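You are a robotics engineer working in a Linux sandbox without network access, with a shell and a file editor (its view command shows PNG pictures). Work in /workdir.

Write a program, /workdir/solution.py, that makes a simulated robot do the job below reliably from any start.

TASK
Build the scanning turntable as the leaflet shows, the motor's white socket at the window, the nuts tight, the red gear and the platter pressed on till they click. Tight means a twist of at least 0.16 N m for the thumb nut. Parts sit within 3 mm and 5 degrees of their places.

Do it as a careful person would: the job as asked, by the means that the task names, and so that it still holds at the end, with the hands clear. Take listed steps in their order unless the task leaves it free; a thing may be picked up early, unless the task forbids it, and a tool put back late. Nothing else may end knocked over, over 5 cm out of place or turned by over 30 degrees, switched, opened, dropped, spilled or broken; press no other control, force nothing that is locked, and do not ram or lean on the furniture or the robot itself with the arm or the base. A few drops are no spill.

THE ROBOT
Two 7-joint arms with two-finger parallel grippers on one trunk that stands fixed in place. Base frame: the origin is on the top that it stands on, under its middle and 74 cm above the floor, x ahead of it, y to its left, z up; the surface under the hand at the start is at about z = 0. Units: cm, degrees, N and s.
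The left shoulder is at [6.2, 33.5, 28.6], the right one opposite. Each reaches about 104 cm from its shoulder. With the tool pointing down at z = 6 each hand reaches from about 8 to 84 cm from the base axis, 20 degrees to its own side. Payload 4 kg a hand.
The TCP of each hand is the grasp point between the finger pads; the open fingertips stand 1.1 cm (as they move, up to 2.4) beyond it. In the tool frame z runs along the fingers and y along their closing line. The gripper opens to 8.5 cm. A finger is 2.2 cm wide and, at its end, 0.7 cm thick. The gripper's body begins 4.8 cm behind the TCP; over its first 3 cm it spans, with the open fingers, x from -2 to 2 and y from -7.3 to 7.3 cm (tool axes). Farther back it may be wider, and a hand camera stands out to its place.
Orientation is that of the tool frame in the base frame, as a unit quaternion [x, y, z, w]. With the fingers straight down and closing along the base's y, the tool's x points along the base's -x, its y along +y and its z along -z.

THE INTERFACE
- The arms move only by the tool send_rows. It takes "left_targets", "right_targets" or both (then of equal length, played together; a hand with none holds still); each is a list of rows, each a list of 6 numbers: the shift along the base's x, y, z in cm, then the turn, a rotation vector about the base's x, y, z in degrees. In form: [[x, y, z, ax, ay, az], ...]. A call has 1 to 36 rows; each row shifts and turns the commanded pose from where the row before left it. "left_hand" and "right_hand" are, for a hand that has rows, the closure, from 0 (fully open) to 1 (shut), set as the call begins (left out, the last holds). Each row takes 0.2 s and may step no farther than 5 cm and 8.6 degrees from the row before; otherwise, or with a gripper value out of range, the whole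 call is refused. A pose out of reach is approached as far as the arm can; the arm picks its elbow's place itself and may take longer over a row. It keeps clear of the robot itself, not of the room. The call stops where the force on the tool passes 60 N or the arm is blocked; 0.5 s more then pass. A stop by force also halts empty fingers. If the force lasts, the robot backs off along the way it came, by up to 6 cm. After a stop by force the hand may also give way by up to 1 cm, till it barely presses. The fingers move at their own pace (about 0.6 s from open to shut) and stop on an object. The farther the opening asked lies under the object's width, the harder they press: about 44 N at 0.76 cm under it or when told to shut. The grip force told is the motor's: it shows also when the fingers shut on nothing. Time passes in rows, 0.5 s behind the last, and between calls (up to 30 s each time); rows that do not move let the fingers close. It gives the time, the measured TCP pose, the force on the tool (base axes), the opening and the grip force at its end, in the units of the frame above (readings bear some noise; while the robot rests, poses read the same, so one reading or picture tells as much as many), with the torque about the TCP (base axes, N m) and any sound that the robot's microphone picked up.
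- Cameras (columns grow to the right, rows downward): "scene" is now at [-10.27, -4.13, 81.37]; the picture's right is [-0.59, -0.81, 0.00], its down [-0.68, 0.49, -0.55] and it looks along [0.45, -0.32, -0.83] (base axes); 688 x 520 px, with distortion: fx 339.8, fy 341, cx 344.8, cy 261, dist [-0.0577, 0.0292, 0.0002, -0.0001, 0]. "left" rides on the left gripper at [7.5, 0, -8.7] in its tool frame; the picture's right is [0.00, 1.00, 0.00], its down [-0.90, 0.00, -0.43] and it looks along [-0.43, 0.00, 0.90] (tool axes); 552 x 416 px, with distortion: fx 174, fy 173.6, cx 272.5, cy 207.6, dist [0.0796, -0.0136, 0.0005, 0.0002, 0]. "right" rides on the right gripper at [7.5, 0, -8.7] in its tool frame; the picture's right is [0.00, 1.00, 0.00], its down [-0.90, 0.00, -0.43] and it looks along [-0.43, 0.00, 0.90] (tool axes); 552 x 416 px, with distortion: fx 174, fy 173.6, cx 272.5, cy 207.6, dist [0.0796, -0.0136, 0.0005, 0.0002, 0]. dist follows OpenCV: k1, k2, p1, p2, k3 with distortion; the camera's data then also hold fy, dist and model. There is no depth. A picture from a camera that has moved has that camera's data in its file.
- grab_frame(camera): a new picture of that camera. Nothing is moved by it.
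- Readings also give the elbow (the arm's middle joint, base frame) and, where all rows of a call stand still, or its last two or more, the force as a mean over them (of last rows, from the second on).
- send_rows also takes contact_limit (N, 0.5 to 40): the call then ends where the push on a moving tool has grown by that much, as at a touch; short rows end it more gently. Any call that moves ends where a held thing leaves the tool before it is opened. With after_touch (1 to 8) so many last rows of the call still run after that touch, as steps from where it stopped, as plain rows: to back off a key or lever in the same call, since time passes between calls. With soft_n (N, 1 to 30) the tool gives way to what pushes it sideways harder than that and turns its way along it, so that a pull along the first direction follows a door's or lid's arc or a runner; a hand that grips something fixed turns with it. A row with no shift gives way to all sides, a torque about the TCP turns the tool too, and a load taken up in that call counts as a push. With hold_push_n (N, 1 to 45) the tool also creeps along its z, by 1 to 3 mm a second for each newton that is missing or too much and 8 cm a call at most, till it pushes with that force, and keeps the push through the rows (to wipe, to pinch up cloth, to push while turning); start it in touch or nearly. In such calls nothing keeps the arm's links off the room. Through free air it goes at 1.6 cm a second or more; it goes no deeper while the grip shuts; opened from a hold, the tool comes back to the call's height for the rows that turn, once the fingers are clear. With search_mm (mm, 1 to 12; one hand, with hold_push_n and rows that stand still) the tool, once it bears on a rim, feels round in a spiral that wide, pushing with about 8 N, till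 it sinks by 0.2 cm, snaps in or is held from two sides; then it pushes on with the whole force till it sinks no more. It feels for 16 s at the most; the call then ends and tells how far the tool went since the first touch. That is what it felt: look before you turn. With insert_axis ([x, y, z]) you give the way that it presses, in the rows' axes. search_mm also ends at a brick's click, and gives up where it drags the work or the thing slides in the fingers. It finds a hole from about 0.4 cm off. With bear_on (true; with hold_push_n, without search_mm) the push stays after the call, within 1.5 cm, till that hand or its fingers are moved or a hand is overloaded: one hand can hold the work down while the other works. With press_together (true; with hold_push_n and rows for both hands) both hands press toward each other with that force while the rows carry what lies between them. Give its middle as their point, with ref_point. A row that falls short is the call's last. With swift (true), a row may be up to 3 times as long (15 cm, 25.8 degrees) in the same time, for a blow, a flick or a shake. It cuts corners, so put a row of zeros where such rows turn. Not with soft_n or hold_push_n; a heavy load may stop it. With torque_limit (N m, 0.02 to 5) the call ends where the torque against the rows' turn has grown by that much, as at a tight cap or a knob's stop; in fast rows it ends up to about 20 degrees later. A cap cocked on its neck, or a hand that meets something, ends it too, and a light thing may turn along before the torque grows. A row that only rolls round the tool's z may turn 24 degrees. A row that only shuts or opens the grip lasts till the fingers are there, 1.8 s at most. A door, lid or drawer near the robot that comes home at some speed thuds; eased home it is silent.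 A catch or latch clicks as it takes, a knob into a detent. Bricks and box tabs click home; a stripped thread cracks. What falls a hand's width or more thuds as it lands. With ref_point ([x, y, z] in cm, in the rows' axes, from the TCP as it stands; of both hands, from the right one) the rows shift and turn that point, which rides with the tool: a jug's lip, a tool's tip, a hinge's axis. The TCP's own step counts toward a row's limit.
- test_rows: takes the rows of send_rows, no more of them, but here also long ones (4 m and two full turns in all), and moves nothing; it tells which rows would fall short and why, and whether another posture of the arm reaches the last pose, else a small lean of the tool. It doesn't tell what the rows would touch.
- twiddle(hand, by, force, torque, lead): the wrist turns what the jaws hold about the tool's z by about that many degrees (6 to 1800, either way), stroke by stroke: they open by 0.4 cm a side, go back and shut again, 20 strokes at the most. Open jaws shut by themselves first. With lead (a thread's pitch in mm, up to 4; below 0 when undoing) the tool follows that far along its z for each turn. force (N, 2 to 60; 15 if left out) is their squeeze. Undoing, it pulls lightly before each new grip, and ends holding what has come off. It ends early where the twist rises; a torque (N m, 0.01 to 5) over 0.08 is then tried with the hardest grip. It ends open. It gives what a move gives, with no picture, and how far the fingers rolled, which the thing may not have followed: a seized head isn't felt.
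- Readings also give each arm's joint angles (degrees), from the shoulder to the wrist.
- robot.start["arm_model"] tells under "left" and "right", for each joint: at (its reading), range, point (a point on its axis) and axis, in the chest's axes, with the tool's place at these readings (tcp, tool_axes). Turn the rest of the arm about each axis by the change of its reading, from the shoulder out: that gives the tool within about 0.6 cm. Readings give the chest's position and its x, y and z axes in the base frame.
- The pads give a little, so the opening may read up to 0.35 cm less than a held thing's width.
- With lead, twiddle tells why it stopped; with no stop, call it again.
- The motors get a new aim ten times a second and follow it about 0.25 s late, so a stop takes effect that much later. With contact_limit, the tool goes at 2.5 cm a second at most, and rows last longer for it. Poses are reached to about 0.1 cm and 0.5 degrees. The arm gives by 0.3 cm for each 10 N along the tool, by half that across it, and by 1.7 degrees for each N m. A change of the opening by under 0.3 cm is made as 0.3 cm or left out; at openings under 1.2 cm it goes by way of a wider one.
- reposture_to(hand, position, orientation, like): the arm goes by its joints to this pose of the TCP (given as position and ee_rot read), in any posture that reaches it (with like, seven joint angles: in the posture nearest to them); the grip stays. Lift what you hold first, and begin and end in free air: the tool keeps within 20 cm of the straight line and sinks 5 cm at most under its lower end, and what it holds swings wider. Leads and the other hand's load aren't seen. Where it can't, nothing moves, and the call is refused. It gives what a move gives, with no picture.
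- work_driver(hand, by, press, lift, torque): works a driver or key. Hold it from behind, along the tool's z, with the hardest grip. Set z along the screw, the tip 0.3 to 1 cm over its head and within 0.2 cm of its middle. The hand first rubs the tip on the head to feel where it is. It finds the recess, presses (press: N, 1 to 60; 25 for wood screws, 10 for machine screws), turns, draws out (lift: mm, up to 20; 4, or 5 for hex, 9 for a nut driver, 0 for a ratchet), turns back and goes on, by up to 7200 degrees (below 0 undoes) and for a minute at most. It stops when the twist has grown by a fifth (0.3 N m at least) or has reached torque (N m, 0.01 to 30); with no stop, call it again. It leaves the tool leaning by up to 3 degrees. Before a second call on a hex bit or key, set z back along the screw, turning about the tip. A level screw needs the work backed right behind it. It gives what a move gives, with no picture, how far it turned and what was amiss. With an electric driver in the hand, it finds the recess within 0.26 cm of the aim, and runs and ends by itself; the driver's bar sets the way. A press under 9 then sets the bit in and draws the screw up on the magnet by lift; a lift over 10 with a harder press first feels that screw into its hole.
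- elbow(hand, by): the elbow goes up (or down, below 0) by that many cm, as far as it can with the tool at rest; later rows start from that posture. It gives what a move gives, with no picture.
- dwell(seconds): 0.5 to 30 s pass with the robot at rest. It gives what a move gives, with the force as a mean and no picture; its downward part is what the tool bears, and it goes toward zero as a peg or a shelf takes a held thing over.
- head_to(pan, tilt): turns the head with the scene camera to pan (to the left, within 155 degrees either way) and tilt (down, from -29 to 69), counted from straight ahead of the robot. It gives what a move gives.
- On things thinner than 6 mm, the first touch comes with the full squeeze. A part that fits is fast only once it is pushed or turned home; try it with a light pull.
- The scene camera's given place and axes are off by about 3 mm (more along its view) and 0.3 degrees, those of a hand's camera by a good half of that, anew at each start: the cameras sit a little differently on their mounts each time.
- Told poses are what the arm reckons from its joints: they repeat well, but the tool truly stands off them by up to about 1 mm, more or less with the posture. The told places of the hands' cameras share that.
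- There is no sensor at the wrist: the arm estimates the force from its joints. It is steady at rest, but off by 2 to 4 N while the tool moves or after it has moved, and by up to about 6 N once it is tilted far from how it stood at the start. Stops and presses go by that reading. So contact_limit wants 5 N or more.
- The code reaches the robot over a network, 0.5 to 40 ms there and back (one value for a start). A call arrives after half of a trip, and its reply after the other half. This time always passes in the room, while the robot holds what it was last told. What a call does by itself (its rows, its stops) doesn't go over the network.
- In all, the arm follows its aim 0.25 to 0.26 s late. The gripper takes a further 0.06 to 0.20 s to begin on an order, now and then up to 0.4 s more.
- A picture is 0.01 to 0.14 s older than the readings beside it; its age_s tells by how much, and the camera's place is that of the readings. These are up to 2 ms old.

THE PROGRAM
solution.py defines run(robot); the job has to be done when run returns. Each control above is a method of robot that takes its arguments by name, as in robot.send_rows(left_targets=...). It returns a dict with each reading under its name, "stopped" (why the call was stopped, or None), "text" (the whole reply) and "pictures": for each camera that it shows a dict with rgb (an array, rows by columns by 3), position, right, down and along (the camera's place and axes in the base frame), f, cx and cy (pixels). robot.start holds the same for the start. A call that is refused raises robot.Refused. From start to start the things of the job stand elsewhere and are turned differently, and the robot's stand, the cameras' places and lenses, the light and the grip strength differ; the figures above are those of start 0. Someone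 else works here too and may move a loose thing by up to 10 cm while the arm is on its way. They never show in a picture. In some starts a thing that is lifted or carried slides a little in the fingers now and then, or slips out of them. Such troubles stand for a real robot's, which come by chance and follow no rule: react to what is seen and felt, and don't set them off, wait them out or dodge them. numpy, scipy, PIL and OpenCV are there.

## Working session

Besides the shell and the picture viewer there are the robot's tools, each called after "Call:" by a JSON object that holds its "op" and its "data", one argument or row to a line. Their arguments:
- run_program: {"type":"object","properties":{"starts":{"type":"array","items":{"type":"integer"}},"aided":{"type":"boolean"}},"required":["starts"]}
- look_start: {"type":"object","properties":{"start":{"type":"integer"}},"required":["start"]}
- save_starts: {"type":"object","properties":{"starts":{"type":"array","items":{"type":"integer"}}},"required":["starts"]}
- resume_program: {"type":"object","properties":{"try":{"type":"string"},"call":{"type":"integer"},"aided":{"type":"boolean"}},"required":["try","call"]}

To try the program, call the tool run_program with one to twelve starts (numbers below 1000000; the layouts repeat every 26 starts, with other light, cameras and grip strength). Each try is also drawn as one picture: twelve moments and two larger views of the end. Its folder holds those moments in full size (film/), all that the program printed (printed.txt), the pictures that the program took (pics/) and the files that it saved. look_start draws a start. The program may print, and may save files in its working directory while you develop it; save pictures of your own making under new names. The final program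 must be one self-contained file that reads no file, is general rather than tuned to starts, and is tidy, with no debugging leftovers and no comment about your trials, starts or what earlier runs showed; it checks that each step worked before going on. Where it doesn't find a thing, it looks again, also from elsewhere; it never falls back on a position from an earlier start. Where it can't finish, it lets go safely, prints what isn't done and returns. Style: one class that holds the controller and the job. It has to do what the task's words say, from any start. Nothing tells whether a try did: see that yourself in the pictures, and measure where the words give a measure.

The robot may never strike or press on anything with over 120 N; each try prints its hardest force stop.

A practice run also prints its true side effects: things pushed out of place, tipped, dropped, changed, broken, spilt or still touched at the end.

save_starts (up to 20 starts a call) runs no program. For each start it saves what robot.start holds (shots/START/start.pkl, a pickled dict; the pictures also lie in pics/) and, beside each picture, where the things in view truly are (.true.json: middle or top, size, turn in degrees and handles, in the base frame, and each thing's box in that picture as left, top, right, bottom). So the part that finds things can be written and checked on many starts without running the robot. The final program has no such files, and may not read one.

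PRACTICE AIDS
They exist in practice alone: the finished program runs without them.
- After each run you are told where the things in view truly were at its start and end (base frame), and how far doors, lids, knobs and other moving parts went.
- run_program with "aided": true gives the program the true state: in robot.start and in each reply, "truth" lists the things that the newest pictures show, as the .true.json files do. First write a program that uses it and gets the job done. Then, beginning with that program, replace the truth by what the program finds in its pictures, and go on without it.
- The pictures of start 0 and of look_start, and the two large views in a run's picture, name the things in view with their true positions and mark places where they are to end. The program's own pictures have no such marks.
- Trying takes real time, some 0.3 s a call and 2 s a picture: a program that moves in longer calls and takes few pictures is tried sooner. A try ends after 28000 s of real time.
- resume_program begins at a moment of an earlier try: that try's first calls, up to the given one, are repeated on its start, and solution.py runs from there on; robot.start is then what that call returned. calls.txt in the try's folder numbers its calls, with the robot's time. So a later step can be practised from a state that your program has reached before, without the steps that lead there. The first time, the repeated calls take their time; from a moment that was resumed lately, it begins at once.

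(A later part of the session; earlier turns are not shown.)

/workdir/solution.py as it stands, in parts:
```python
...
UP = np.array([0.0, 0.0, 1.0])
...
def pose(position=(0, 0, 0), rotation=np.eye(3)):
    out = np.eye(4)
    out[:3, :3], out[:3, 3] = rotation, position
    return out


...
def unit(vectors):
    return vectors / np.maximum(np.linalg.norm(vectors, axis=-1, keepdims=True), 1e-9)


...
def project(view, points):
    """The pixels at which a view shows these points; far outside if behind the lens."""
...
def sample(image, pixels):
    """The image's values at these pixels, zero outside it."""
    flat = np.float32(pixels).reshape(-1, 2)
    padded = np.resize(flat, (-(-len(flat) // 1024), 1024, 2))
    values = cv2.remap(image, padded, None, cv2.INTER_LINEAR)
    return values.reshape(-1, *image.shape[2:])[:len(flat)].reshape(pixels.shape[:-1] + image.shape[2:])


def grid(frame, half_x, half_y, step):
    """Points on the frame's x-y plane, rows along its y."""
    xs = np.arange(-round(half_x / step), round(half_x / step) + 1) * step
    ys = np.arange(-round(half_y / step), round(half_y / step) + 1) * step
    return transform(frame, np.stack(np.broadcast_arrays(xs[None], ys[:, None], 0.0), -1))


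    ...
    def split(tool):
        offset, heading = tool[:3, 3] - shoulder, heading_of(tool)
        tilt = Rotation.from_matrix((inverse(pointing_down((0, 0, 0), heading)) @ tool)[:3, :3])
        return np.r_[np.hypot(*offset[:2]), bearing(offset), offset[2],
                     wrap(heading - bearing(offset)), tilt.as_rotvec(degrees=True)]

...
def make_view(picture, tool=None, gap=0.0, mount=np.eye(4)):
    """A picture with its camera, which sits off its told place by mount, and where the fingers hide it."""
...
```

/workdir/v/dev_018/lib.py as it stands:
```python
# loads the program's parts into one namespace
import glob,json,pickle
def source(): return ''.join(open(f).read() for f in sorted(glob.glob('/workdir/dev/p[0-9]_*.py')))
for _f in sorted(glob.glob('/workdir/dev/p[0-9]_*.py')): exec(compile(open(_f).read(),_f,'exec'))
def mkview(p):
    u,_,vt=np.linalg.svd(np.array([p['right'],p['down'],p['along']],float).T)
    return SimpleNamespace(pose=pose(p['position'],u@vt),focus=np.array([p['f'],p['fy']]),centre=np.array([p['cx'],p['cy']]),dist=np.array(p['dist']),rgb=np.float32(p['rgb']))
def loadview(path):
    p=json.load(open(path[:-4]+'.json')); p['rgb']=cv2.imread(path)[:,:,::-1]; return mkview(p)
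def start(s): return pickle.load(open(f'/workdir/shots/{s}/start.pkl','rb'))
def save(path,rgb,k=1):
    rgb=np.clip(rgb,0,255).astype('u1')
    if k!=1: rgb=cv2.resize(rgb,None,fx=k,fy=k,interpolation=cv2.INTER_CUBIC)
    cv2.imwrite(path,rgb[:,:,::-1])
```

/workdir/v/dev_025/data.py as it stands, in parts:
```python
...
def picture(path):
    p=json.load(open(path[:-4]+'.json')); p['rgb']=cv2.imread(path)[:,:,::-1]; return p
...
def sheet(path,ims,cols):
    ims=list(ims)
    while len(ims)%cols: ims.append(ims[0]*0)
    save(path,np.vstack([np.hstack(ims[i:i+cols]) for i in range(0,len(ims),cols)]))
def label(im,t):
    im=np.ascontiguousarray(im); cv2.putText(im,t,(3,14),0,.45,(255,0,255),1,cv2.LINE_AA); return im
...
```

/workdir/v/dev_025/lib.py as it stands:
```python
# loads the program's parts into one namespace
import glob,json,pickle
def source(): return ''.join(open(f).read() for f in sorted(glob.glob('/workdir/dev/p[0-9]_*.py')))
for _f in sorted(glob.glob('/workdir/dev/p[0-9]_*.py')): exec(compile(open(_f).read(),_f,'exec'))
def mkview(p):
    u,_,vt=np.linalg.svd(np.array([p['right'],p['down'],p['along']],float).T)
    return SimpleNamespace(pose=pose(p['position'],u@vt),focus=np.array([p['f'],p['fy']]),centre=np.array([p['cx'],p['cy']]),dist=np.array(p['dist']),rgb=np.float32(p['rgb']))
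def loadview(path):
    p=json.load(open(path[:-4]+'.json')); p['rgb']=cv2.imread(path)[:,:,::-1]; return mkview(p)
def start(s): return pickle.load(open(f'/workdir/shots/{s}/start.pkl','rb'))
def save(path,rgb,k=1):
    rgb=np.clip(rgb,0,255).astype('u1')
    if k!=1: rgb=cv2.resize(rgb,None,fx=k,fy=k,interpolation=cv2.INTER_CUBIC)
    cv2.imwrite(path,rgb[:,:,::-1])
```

View /workdir/runs/027_start1003/film.png

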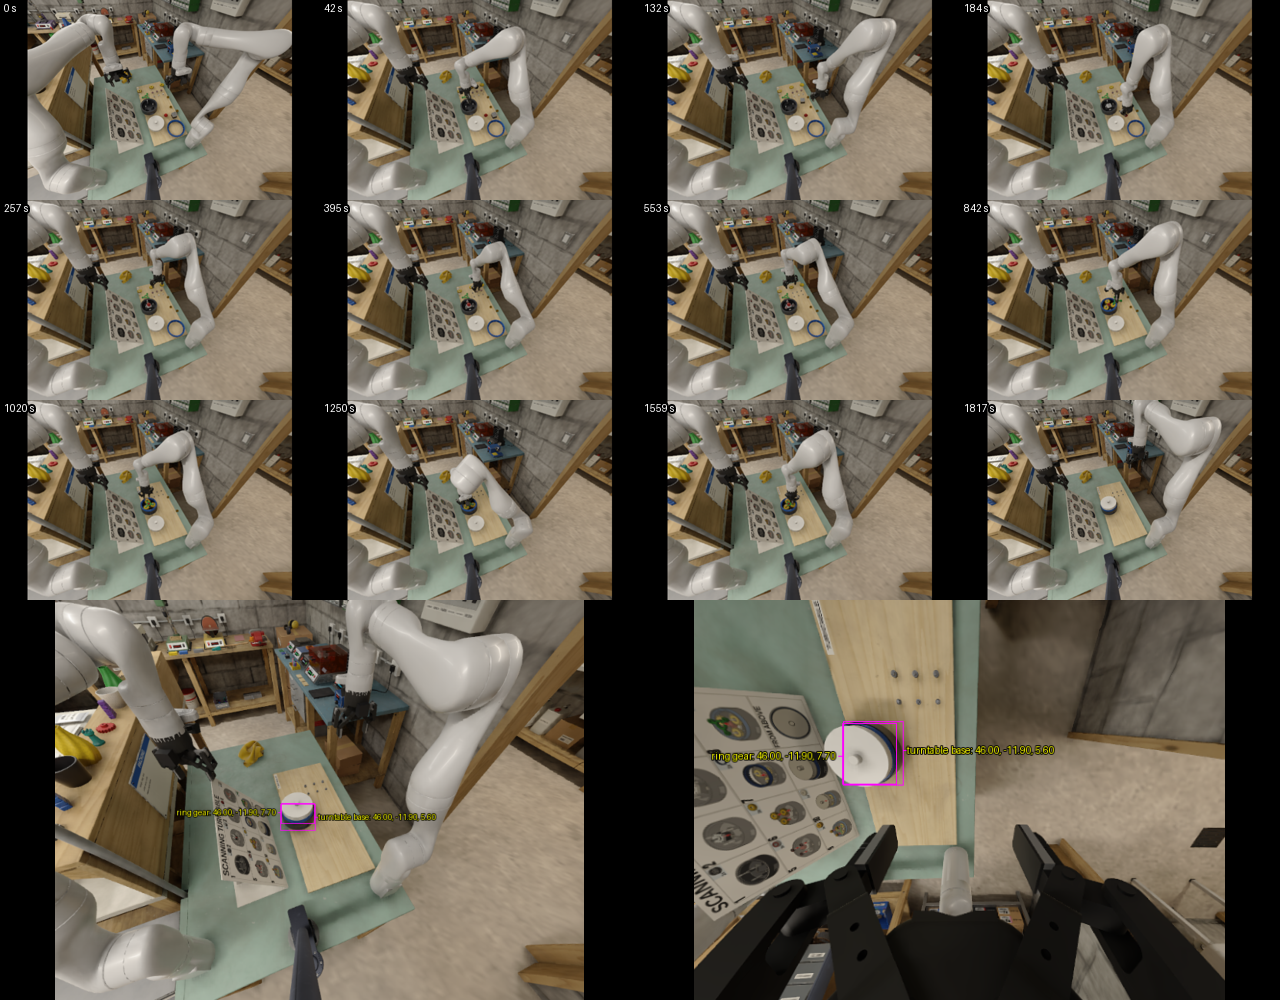

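```bash
cd /workdir; for s in 1000 1001 1002 1003; do d=runs/027_start$s; echo $s $(stat -c '%y' $d/solution.py | cut -c12-19) $(stat -c '%y' $d/pics/000_scene.png | cut -c12-19) $(stat -c '%y' $(ls $d/pics/*png | tail -1) | cut -c12-19) $(stat -c '%y' $d/film.png | cut -c12-19) $(ls $d/pics/*png | wc -l); done; for d in runs/025_*; do echo $d $(stat -c '%y' $d/pics/000_scene.png | cut -c12-19) $(stat -c '%y' $d/film.png | cut -c12-19); done; sed -n 728,790p runs/027_start1003/calls.txt | cut -c1-120 | paste - - - ; ls runs/027_start1003/pics | tail -3; cat $(ls runs/027_start1003/pics/*.json | tail -1) | head -c 700
```

```text
1000 17:56:34 00:00:00 00:00:00 00:00:00 192
1001 17:56:36 00:00:00 00:00:00 00:00:00 160
1002 17:56:37 00:00:00 00:00:00 00:00:00 170
1003 17:56:37 00:00:00 00:00:00 00:00:00 233
runs/025_start156 00:00:00 00:00:00
runs/025_start157 00:00:00 00:00:00
runs/025_start158 00:00:00 00:00:00
runs/025_start161 00:00:00 00:00:00
runs/025_start162 00:00:00 00:00:00
runs/025_start164 00:00:00 00:00:00
runs/025_start167 00:00:00 00:00:00
runs/025_start168 00:00:00 00:00:00
runs/025_start170 00:00:00 00:00:00
runs/025_start174 00:00:00 00:00:00
runs/025_start175 00:00:00 00:00:00
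runs/025_start180 00:00:00 00:00:00
728 898.0 s send_rows	729 898.8 s send_rows	730 899.5 s send_rows
731 900.2 s send_rows	732 900.9 s send_rows	733 901.6 s send_rows
734 902.3 s send_rows	735 903.2 s send_rows	736 904.5 s send_rows
737 905.2 s send_rows	738 905.9 s send_rows	739 906.6 s send_rows
740 907.3 s send_rows	741 968.4 s twiddle	742 969.1 s elbow
743 969.9 s send_rows	744 970.5 s send_rows	745 971.3 s send_rows
746 992.9 s twiddle	747 993.7 s elbow	748 994.4 s send_rows
749 995.1 s send_rows	750 995.8 s send_rows	751 997.8 s twiddle
752 998.6 s elbow	753 999.5 s send_rows	754 1000.2 s send_rows
755 1000.9 s send_rows	756 1002.9 s twiddle	757 1003.7 s elbow
758 1004.4 s send_rows	759 1005.1 s send_rows	760 1005.8 s send_rows
761 1007.8 s twiddle	762 1008.6 s elbow	763 1009.3 s send_rows
764 1010.0 s send_rows	765 1010.7 s send_rows	766 1012.7 s twiddle
767 1013.5 s elbow	768 1014.2 s send_rows	769 1015.5 s send_rows
770 1015.8 s grab_frame	771 1016.9 s send_rows	772 1017.2 s grab_frame
773 1020.2 s send_rows	774 1020.9 s send_rows	775 1021.6 s send_rows
776 1088.1 s twiddle	777 1089.0 s elbow	778 1089.7 s send_rows
779 1090.4 s send_rows	780 1091.1 s send_rows	781 1141.2 s twiddle
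782 1142.3 s send_rows	783 1143.0 s send_rows	784 1144.4 s send_rows
785 1145.7 s send_rows	786 1147.0 s send_rows	787 1147.7 s send_rows
788 1148.4 s send_rows	789 1150.1 s send_rows	790 1150.4 s grab_frame
975_right.png
986_right.json
986_right.png
{"position": [50.34, -11.19, 22.4], "right": [0.5531, -0.8331, -0.002], "down": [-0.7526, -0.5007, 0.4276], "along": [-0.3572, -0.2351, -0.904], "f": 174.0, "cx": 272.5, "cy": 207.6, "fy": 173.6, "dist": [0.0796, -0.0136, 0.0005, 0.0002, 0], "model": "radial", "age_s": 0.043}
```

```bash
cd /workdir; grep -h "twiddle" runs/025_*/printed.txt | cut -c1-200 | awk '{print}' | grep -v "stopped=None" | sed 's/^ *//' | head -50; grep -c "come tight" runs/02[2-5]_*/printed.txt | grep -v ":0"
```

```text
(no output)
```

Call:
{"op": "run_program", "data": {
  "starts": [1004,1005,1006,1007,1008,1009]
}}

```text
start 1004: the program ran to its end; ended at 1440 s after 812 calls; force stops 0; side effects: none; picture: runs/028_start1004/film.png
truly, at the start (base frame, cm): turntable base middle [45.1, -17.0, 5.6], turned 0.0 degrees; turntable motor middle [32.9, -29.0, 4.3], turned 90.0 degrees; nylon spacer middle [57.6, -28.9, 2.1], turned 0.0 degrees; planet bearing middle [62.9, -28.9, 2.4], turned 0.0 degrees; planet gear middle [76.7, -31.4, 1.8], turned 114.0 degrees; nylon spacer middle [57.6, -24.1, 2.1], turned 0.0 degrees; planet bearing middle [62.9, -24.1, 2.4], turned 0.0 degrees; planet gear middle [76.8, -22.4, 1.8], turned -154.0 degrees; nylon spacer middle [57.6, -19.3, 2.1], turned 0.0 degrees; planet bearing middle [62.9, -19.3, 2.4], turned 0.0 degrees; planet gear middle [76.5, -13.1, 1.8], turned -161.0 degrees; ring gear middle [21.8, -28.4, 2.3], turned 0.0 degrees; gear bridge middle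 [67.8, -8.6, 1.9], turned 96.0 degrees; sun gear middle [33.3, -22.5, 2.6], turned 0.0 degrees; thumb nut middle [35.9, -34.2, 1.0], turned -69.0 degrees; thumb nut middle [45.1, -30.0, 1.9], turned 0.0 degrees
truly, at the end (base frame, cm): turntable base middle [44.9, -17.2, 5.6], turned 2.0 degrees; turntable motor middle [44.9, -17.4, 5.5], turned 2.0 degrees; nylon spacer middle [48.2, -19.0, 6.2], turned -28.0 degrees; planet bearing middle [48.2, -18.9, 7.0], turned -13.0 degrees; planet gear middle [48.2, -18.9, 7.3], turned 98.0 degrees; nylon spacer middle [41.8, -19.2, 6.2], turned 6.0 degrees; planet bearing middle [41.7, -19.1, 7.0], turned 3.0 degrees; planet gear middle [41.7, -19.1, 7.3], turned -141.0 degrees; nylon spacer middle [44.8, -13.5, 6.2], turned -104.0 degrees; planet bearing middle [44.8, -13.4, 7.1], turned -104.0 degrees; planet gear middle [44.8, -13.4, 7.3], turned -103.0 degrees; ring gear middle [44.9, -17.2, 7.7], turned 60.0 degrees; gear bridge middle [44.1, -17.7, 8.0], turned 121.0 degrees; sun gear middle [44.9, -17.2, 7.8], turned 7.0 degrees; thumb nut middle [48.2, -18.9, 9.5], turned 160.0 degrees; thumb nut middle [44.8, -13.4, 9.5], turned -109.0 degrees
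motor: mounted
sun: mounted
spacer: mounted
spacer: mounted
spacer: mounted
bearing: mounted
bearing: mounted
bearing: mounted
planet: mounted
planet: mounted
planet: mounted
ring: mounted
bridge: mounted
nut: mounted
nut: mounted
nut: mounted
platter: mounted
The turntable is built.

start 1005: the program ran to its end; ended at 1498 s after 825 calls; force stops 0; side effects: none; picture: runs/028_start1005/film.png
truly, at the start (base frame, cm): turntable base middle [45.0, -17.1, 5.6], turned 0.0 degrees; turntable motor middle [34.5, -36.2, 3.1], turned -44.0 degrees; nylon spacer middle [57.5, -29.1, 2.1], turned 0.0 degrees; planet bearing middle [62.8, -29.1, 2.4], turned 0.0 degrees; planet gear middle [62.6, -34.2, 1.4], turned -94.0 degrees; nylon spacer middle [57.5, -24.3, 2.1], turned 0.0 degrees; planet bearing middle [62.8, -24.3, 2.4], turned 0.0 degrees; planet gear middle [68.5, -23.1, 1.8], turned 168.0 degrees; nylon spacer middle [57.5, -19.5, 2.1], turned 0.0 degrees; planet bearing middle [62.8, -19.5, 2.4], turned 0.0 degrees; planet gear middle [76.5, -11.0, 1.8], turned -23.0 degrees; ring gear middle [19.3, -25.9, 2.3], turned 0.0 degrees; gear bridge middle [59.3, -8.6, 1.9], turned 90.0 degrees; sun gear middle [33.2, -22.6, 2.6], turned 0.0 degrees; thumb nut middle [39.0, -30.1, 1.9], turned 0.0 degrees; thumb nut middle [43.9, -28.2, 1.9], turned 108.0 degrees
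truly, at the end (base frame, cm): turntable base middle [44.8, -16.8, 5.6], turned 1.0 degrees; turntable motor middle [44.9, -17.1, 5.5], turned 2.0 degrees; nylon spacer middle [48.1, -18.6, 6.2], turned 127.0 degrees; planet bearing middle [48.2, -18.6, 7.0], turned 107.0 degrees; planet gear middle [48.1, -18.6, 7.3], turned 117.0 degrees; nylon spacer middle [41.7, -18.8, 6.2], turned 3.0 degrees; planet bearing middle [41.7, -18.8, 7.0], turned 2.0 degrees; planet gear middle [44.8, -13.1, 7.3], turned 78.0 degrees; nylon spacer middle [44.8, -13.0, 6.2], turned -103.0 degrees; planet bearing middle [44.8, -13.0, 7.0], turned -103.0 degrees; planet gear middle [41.7, -18.8, 7.3], turned -22.0 degrees; ring gear middle [44.9, -16.8, 7.7], turned 30.0 degrees; gear bridge middle [45.6, -17.3, 8.0], turned -119.0 degrees; sun gear middle [44.9, -16.8, 7.8], turned 7.0 degrees; thumb nut middle [41.6, -18.8, 9.5], turned 5.0 degrees; thumb nut middle [44.8, -13.1, 9.5], turned -22.0 degrees
motor: mounted
sun: mounted
spacer: mounted
spacer: mounted
spacer: mounted
bearing: mounted
bearing: mounted
bearing: mounted
planet: mounted
planet: mounted
planet: mounted
ring: mounted
bridge: mounted
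nut: mounted
nut: mounted
nut: mounted
platter: mounted
The turntable is built.

start 1006: the program ran to its end; ended at 484 s after 241 calls; force stops 0; side effects: none; picture: runs/028_start1006/film.png
truly, at the start (base frame, cm): turntable base middle [42.1, 0.0, 5.6], turned 90.0 degrees; turntable motor middle [61.8, -7.9, 3.1], turned 130.0 degrees; nylon spacer middle [54.1, 12.5, 2.1], turned 90.0 degrees; planet bearing middle [54.1, 17.8, 2.4], turned 90.0 degrees; planet gear middle [57.4, 31.9, 1.8], turned 78.0 degrees; nylon spacer middle [49.3, 12.5, 2.1], turned 90.0 degrees; planet bearing middle [49.3, 17.8, 2.4], turned 90.0 degrees; planet gear middle [41.4, 31.4, 1.8], turned -3.0 degrees; nylon spacer middle [44.5, 12.5, 2.1], turned 90.0 degrees; planet bearing middle [44.5, 17.8, 2.4], turned 90.0 degrees; planet gear middle [34.1, 33.4, 1.7], turned -1.0 degrees; ring gear middle [50.9, -25.7, 2.3], turned 90.0 degrees; gear bridge middle [34.0, 15.0, 1.9], turned -93.0 degrees; sun gear middle [47.6, -11.8, 2.6], turned 90.0 degrees; thumb nut middle [55.1, -6.0, 1.9], turned 90.0 degrees; thumb nut middle [57.0, -0.5, 1.9], turned 27.0 degrees
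truly, at the end (base frame, cm): turntable base middle [42.1, 0.0, 5.6], turned 90.0 degrees; turntable motor middle [27.3, -3.8, 2.4], turned 154.0 degrees; nylon spacer middle [54.1, 12.5, 2.1], turned 90.0 degrees; planet bearing middle [54.1, 17.8, 2.4], turned 90.0 degrees; planet gear middle [57.4, 31.9, 1.8], turned 78.0 degrees; nylon spacer middle [49.3, 12.5, 2.1], turned 90.0 degrees; planet bearing middle [49.3, 17.8, 2.4], turned 90.0 degrees; planet gear middle [41.4, 31.4, 1.8], turned -3.0 degrees; nylon spacer middle [44.5, 12.5, 2.1], turned 90.0 degrees; planet bearing middle [44.5, 17.8, 2.4], turned 90.0 degrees; planet gear middle [34.1, 33.4, 1.7], turned -1.0 degrees; ring gear middle [50.9, -25.7, 2.3], turned 90.0 degrees; gear bridge middle [34.0, 15.0, 1.9], turned -93.0 degrees; sun gear middle [47.6, -11.8, 2.6], turned 90.0 degrees; thumb nut middle [55.1, -6.0, 1.9], turned 90.0 degrees; thumb nut middle [57.0, -0.5, 1.9], turned 27.0 degrees
motor: the motor slipped out of the fingers
motor: no motor is to be seen
motor: no motor is to be seen
motor: no motor is to be seen
motor: no motor is to be seen
motor: no motor is to be seen
motor: no motor is to be seen
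Stopped: the motor could not be mounted. Not mounted: motor, sun, spacer, spacer, spacer, bearing, bearing, bearing, planet, planet, planet, ring, bridge, nut, nut, nut, platter.

start 1007: the program ran to its end; ended at 1567 s after 880 calls; force stops 0; side effects: none; picture: runs/028_start1007/film.png
truly, at the start (base frame, cm): turntable base middle [45.4, -12.7, 5.6], turned -91.0 degrees; turntable motor middle [32.8, -29.1, 4.3], turned 90.0 degrees; nylon spacer middle [57.5, -29.1, 2.1], turned 0.0 degrees; planet bearing middle [62.8, -29.1, 2.4], turned 0.0 degrees; planet gear middle [69.4, -26.7, 1.8], turned -125.0 degrees; nylon spacer middle [57.5, -24.3, 2.1], turned 0.0 degrees; planet bearing middle [62.8, -24.3, 2.4], turned 0.0 degrees; planet gear middle [78.6, -22.5, 1.6], turned -29.0 degrees; nylon spacer middle [57.5, -19.5, 2.1], turned 0.0 degrees; planet bearing middle [62.8, -19.5, 2.4], turned 0.0 degrees; planet gear middle [70.0, -12.7, 1.8], turned 0.0 degrees; ring gear middle [19.3, -25.9, 2.3], turned 0.0 degrees; gear bridge middle [60.0, -11.0, 1.9], turned 0.0 degrees; sun gear middle [33.2, -22.6, 2.6], turned 0.0 degrees; thumb nut middle [37.6, -34.3, 1.0], turned -71.0 degrees; thumb nut middle [45.8, -34.1, 1.0], turned -120.0 degrees
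truly, at the end (base frame, cm): turntable base middle [45.3, -12.6, 5.6], turned -93.0 degrees; turntable motor middle [45.0, -12.5, 5.5], turned -93.0 degrees; nylon spacer middle [43.3, -15.7, 6.2], turned 31.0 degrees; planet bearing middle [43.3, -15.7, 7.0], turned 62.0 degrees; planet gear middle [43.6, -9.3, 7.3], turned 169.0 degrees; nylon spacer middle [43.6, -9.3, 6.2], turned -60.0 degrees; planet bearing middle [43.6, -9.2, 7.0], turned -92.0 degrees; nylon spacer middle [49.0, -12.8, 6.2], turned -16.0 degrees; planet bearing middle [49.0, -12.8, 7.0], turned -16.0 degrees; planet gear middle [49.0, -12.8, 7.3], turned -14.0 degrees; ring gear middle [45.3, -12.6, 7.7], turned -55.0 degrees; gear bridge middle [44.9, -11.8, 8.0], turned 27.0 degrees; sun gear middle [45.3, -12.6, 7.8], turned -3.0 degrees; thumb nut middle [49.0, -12.8, 9.5], turned -91.0 degrees; thumb nut middle [43.6, -9.2, 9.5], turned 126.0 degrees; thumb nut middle [43.2, -15.7, 9.5], turned 31.0 degrees
motor: mounted
sun: mounted
spacer: mounted
spacer: mounted
spacer: mounted
bearing: mounted
bearing: mounted
bearing: mounted
planet: mounted
planet: mounted
planet: mounted
ring: mounted
bridge: mounted
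nut: mounted
nut: mounted
nut: mounted
platter: mounted
The turntable is built.

start 1008: the simulator could not run this start; take another

start 1009: the program ran to its end; ended at 1609 s after 918 calls; force stops 0; side effects: none; picture: runs/028_start1009/film.png
truly, at the start (base frame, cm): turntable base middle [45.0, -17.1, 5.6], turned 0.0 degrees; turntable motor middle [32.8, -29.1, 4.3], turned 90.0 degrees; nylon spacer middle [57.5, -29.1, 2.1], turned 0.0 degrees; planet bearing middle [62.8, -29.1, 2.4], turned 0.0 degrees; planet gear middle [75.4, -31.3, 1.8], turned -74.0 degrees; nylon spacer middle [57.5, -24.3, 2.1], turned 0.0 degrees; planet bearing middle [62.8, -24.3, 2.4], turned 0.0 degrees; planet gear middle [75.6, -20.3, 1.8], turned 65.0 degrees; nylon spacer middle [57.5, -19.5, 2.1], turned 0.0 degrees; planet bearing middle [62.8, -19.5, 2.4], turned 0.0 degrees; planet gear middle [71.7, -10.0, 1.8], turned 126.0 degrees; ring gear middle [19.3, -25.9, 2.3], turned 0.0 degrees; gear bridge middle [60.0, -11.0, 1.9], turned 0.0 degrees; sun gear middle [33.2, -22.6, 2.6], turned 0.0 degrees; thumb nut middle [35.1, -35.2, 0.7], turned -36.0 degrees; thumb nut middle [40.0, -36.1, 0.7], turned 146.0 degrees
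truly, at the end (base frame, cm): turntable base middle [44.9, -17.1, 5.6], turned 1.0 degrees; turntable motor middle [44.9, -17.3, 5.5], turned 1.0 degrees; nylon spacer middle [48.2, -18.9, 6.2], turned 153.0 degrees; planet bearing middle [48.2, -18.9, 7.0], turned -16.0 degrees; planet gear middle [48.2, -18.9, 7.3], turned 56.0 degrees; nylon spacer middle [41.7, -19.0, 6.2], turned 2.0 degrees; planet bearing middle [41.7, -19.0, 7.0], turned 2.0 degrees; planet gear middle [41.7, -19.0, 7.3], turned 78.0 degrees; nylon spacer middle [44.9, -13.3, 6.2], turned -104.0 degrees; planet bearing middle [44.9, -13.3, 7.0], turned -104.0 degrees; planet gear middle [44.9, -13.3, 7.3], turned 18.0 degrees; ring gear middle [44.9, -17.1, 7.7], turned 30.0 degrees; gear bridge middle [44.1, -17.6, 8.0], turned 121.0 degrees; sun gear middle [44.9, -17.1, 7.8], turned 6.0 degrees; thumb nut middle [48.2, -18.9, 9.5], turned 14.0 degrees; thumb nut middle [41.7, -19.0, 9.5], turned 95.0 degrees
motor: mounted
sun: mounted
spacer: mounted
spacer: mounted
spacer: mounted
bearing: mounted
bearing: mounted
bearing: mounted
planet: mounted
planet: mounted
planet: mounted
ring: mounted
bridge: mounted
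nut: mounted
nut: the nut slipped out of the fingers
nut: mounted
nut: mounted
platter: mounted
The turntable is built.
```

Call:
{"op": "run_program", "data": {
  "starts": [1010]
}}

```text
start 1010: the program ran to its end; ended at 1499 s after 875 calls; force stops 0; side effects: none; picture: runs/029_start1010/film.png
truly, at the start (base frame, cm): turntable base middle [42.1, 0.0, 5.6], turned 90.0 degrees; turntable motor middle [62.0, -13.7, 3.1], turned 84.0 degrees; nylon spacer middle [54.1, 12.5, 2.1], turned 90.0 degrees; planet bearing middle [54.1, 17.8, 2.4], turned 90.0 degrees; planet gear middle [57.7, 26.2, 1.8], turned -16.0 degrees; nylon spacer middle [49.3, 12.5, 2.1], turned 90.0 degrees; planet bearing middle [49.3, 17.8, 2.4], turned 90.0 degrees; planet gear middle [41.3, 30.4, 1.8], turned 59.0 degrees; nylon spacer middle [44.5, 12.5, 2.1], turned 90.0 degrees; planet bearing middle [44.5, 17.8, 2.4], turned 90.0 degrees; planet gear middle [37.4, 23.1, 1.8], turned 89.0 degrees; ring gear middle [50.9, -25.7, 2.3], turned 90.0 degrees; gear bridge middle [36.0, 15.0, 1.9], turned 90.0 degrees; sun gear middle [47.6, -11.8, 2.6], turned 90.0 degrees; thumb nut middle [53.7, -6.7, 1.9], turned -137.0 degrees; thumb nut middle [54.8, 2.0, 1.9], turned 180.0 degrees
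truly, at the end (base frame, cm): turntable base middle [41.9, -0.3, 5.6], turned 87.0 degrees; turntable motor middle [42.3, -0.3, 5.5], turned 87.0 degrees; nylon spacer middle [44.0, 2.8, 6.2], turned 88.0 degrees; planet bearing middle [44.0, 2.8, 7.0], turned 117.0 degrees; planet gear middle [44.0, 2.8, 7.3], turned -13.0 degrees; nylon spacer middle [43.6, -3.7, 6.2], turned 151.0 degrees; planet bearing middle [43.6, -3.7, 7.0], turned 146.0 degrees; planet gear middle [43.6, -3.7, 7.3], turned 105.0 degrees; nylon spacer middle [38.2, -0.1, 6.2], turned 30.0 degrees; planet bearing middle [38.2, -0.1, 7.0], turned 30.0 degrees; planet gear middle [38.3, -0.1, 7.3], turned 26.0 degrees; ring gear middle [41.9, -0.4, 7.7], turned 102.0 degrees; gear bridge middle [41.0, -0.3, 8.0], turned 87.0 degrees; sun gear middle [42.0, -0.3, 7.8], turned 87.0 degrees; thumb nut middle [43.6, -3.7, 9.5], turned -62.0 degrees; thumb nut middle [38.2, -0.1, 9.5], turned 164.0 degrees
motor: mounted
sun: mounted
spacer: mounted
spacer: mounted
spacer: mounted
bearing: the bearing had to feel its way, and wants a look before it is fastened
bearing: mounted
bearing: mounted
bearing: mounted
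planet: mounted
planet: mounted
planet: mounted
ring: mounted
bridge: mounted
nut: mounted
nut: mounted
nut: mounted
platter: the fingers did not close properly on the platter
platter: mounted
The turntable is built.
```

View /workdir/runs/028_start1006/film.png

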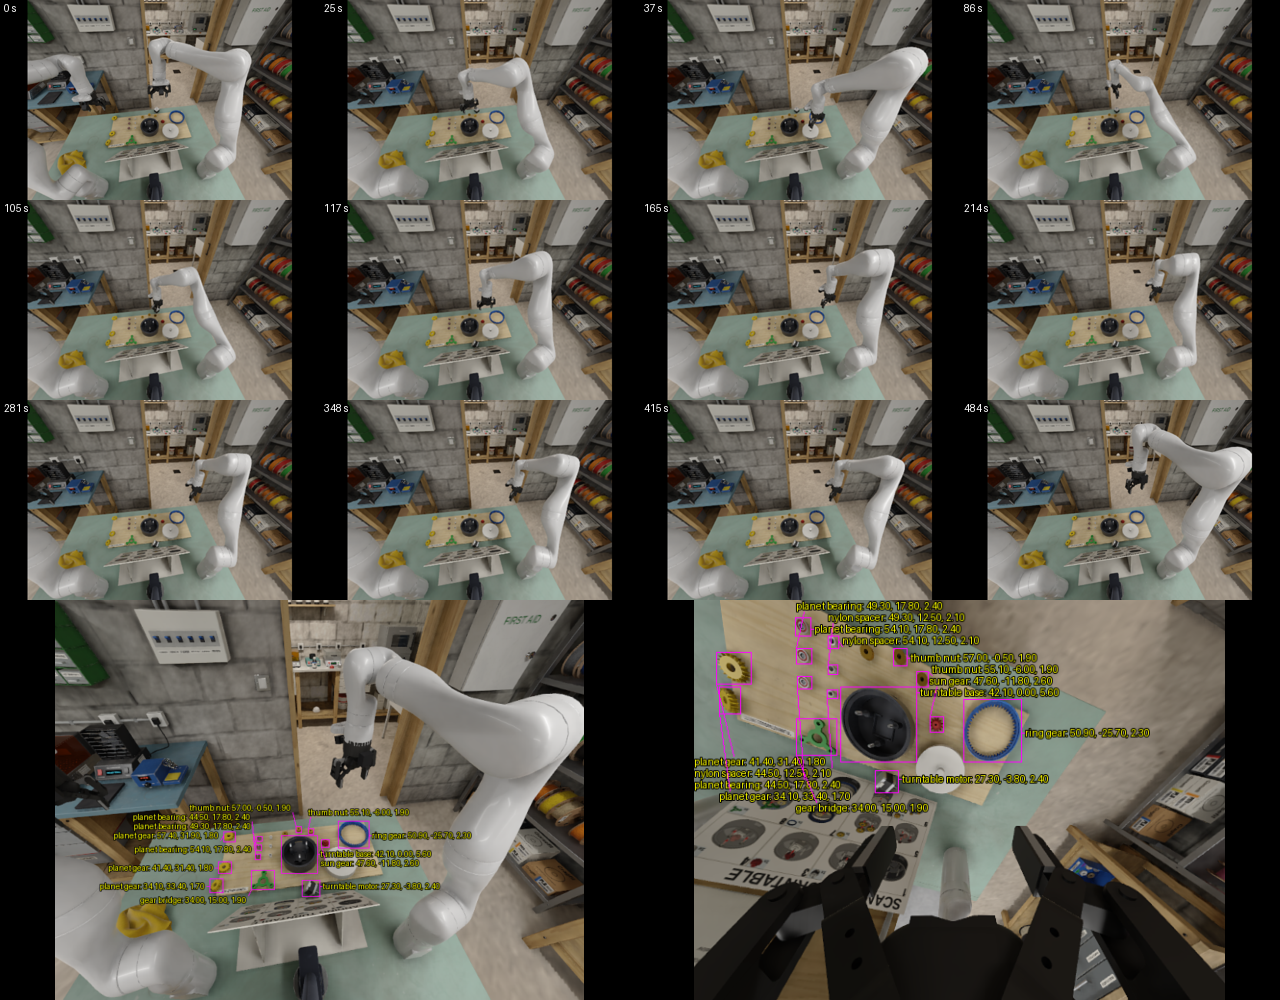

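```bash
cd /workdir; for d in runs/027_* runs/028_* runs/029_*; do [ -f $d/solution.py ] && cmp -s solution.py $d/solution.py && echo -n "$(basename $d):same "; done; echo; grep -nE "open\(|pickle|truth|note\(|/workdir" solution.py; cd dev; cat > t44.py <<'EOF'
from data import *
BASE={'027_start1000':(36.7,-6.6),'027_start1001':(44.8,-17.0),'027_start1002':(44.8,-17.0),'027_start1003':(46.0,-11.9),'028_start1004':(44.9,-17.2),
      '028_start1005':(44.8,-16.8),'028_start1007':(45.3,-12.6),'028_start1009':(44.9,-17.1),'029_start1010':(41.9,-0.3)}
ims=[]
for run,xy in BASE.items():
    d=f'/workdir/runs/{run}'; last=max(int(l.split()[0]) for l in open(d+'/calls.txt') if 'twiddle' in l)
    files=sorted(glob.glob(d+'/pics/*_right.png'),key=lambda f:int(f.split('/')[-1].split('_')[0]))
    after=[f for f in files if int(f.split('/')[-1].split('_')[0])>last]
    for f,z in ((after[0],8.5),(files[-1],9.5)):
        v=make_view(picture(f)); c=np.array([*xy,z])
        # rectify: a virtual pinhole looking at the base's axis
        eye=v.pose[:3,3]; w=unit(c-eye); r=unit(np.cross(w,UP)); dn=np.cross(w,r)
        pts=grid(pose(c,np.stack([r,dn,w],1)),9,9,0.06)
        im=sample(v.rgb,project(v,pts)); ims.append(label(np.clip(im*150/np.percentile(im,75),0,255).astype('u1'),run[-4:]))
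sheet('o.png',ims,6)
EOF
python t44.py
```

```text
027_start1000:same 027_start1001:same 027_start1002:same 027_start1003:same 028_start1004:same 028_start1005:same 028_start1006:same 028_start1007:same 028_start1009:same 029_start1010:same 
```

View /workdir/dev/o.png

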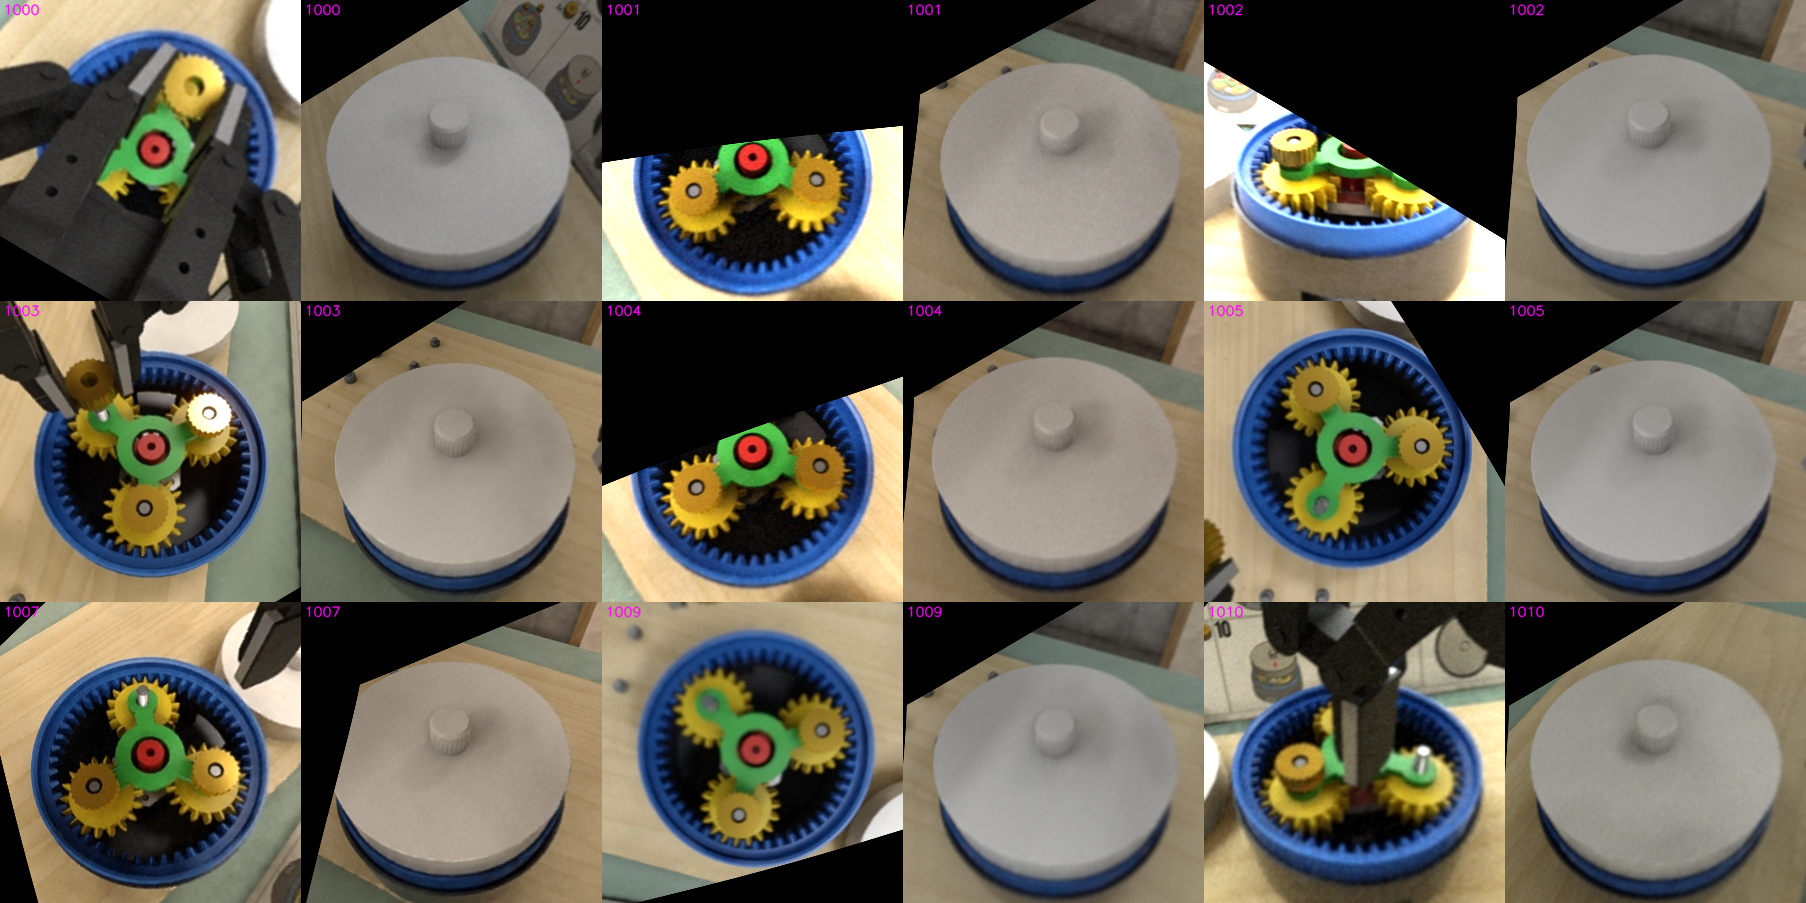

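```bash
cd /workdir/dev; cat > t44.py <<'EOF'
from data import *
BASE={'027_start1000':(36.7,-6.6),'027_start1001':(44.8,-17.0),'027_start1002':(44.8,-17.0),'027_start1003':(46.0,-11.9),'028_start1004':(44.9,-17.2),
      '028_start1005':(44.8,-16.8),'028_start1007':(45.3,-12.6),'028_start1009':(44.9,-17.1),'029_start1010':(41.9,-0.3)}
ims=[]
for run,xy in BASE.items():
    d=f'/workdir/runs/{run}'; L=open(d+'/calls.txt').read().split('\n'); last=max(i for i,l in enumerate(L) if 'twiddle' in l)
    n=sum('grab_frame' in l for l in L[last:])
    files=sorted(glob.glob(d+'/pics/*_right.png'),key=lambda f:int(f.split('/')[-1].split('_')[0]))
    for f in files[-n:][:2]:
        v=make_view(picture(f)); c=np.array([*xy,8.5])
        eye=v.pose[:3,3]; w=unit(c-eye); r=unit(np.cross(w,UP)); dn=np.cross(w,r)
        im=sample(v.rgb,project(v,grid(pose(c,np.stack([r,dn,w],1)),6.5,6.5,0.044)))
        ims.append(label(np.clip(im*200/np.percentile(im,97),0,255).astype('u1'),run[-4:]))
sheet('o.png',ims,6)
EOF
python t44.py
```

```text
(no output)
```

View /workdir/dev/o.png

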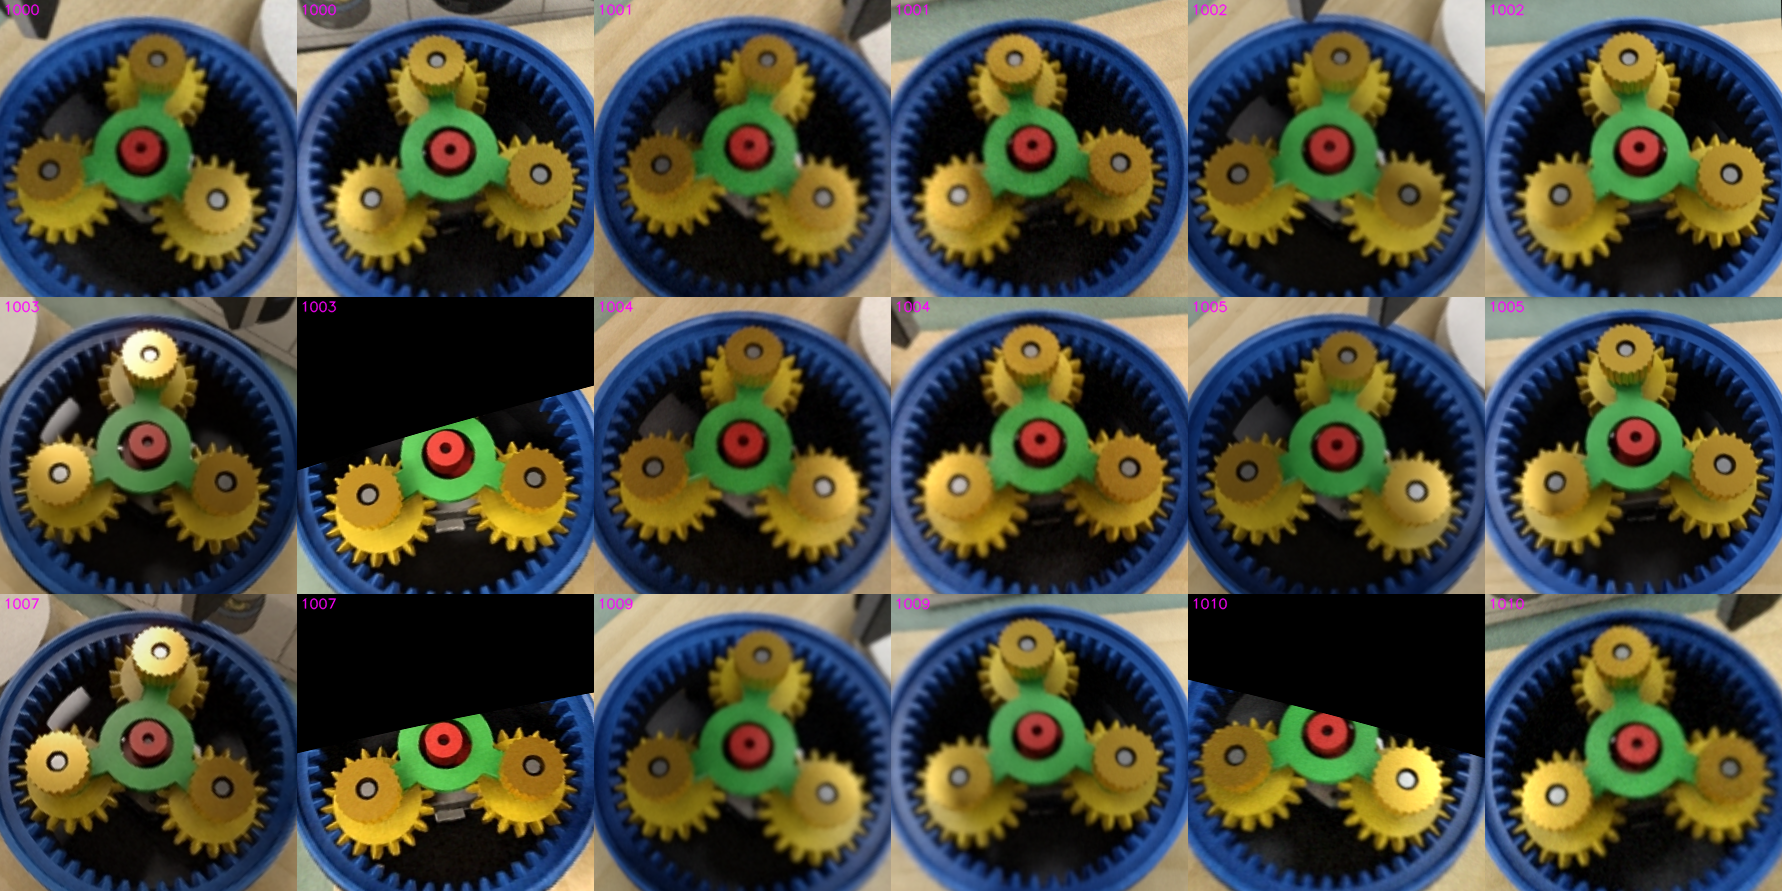

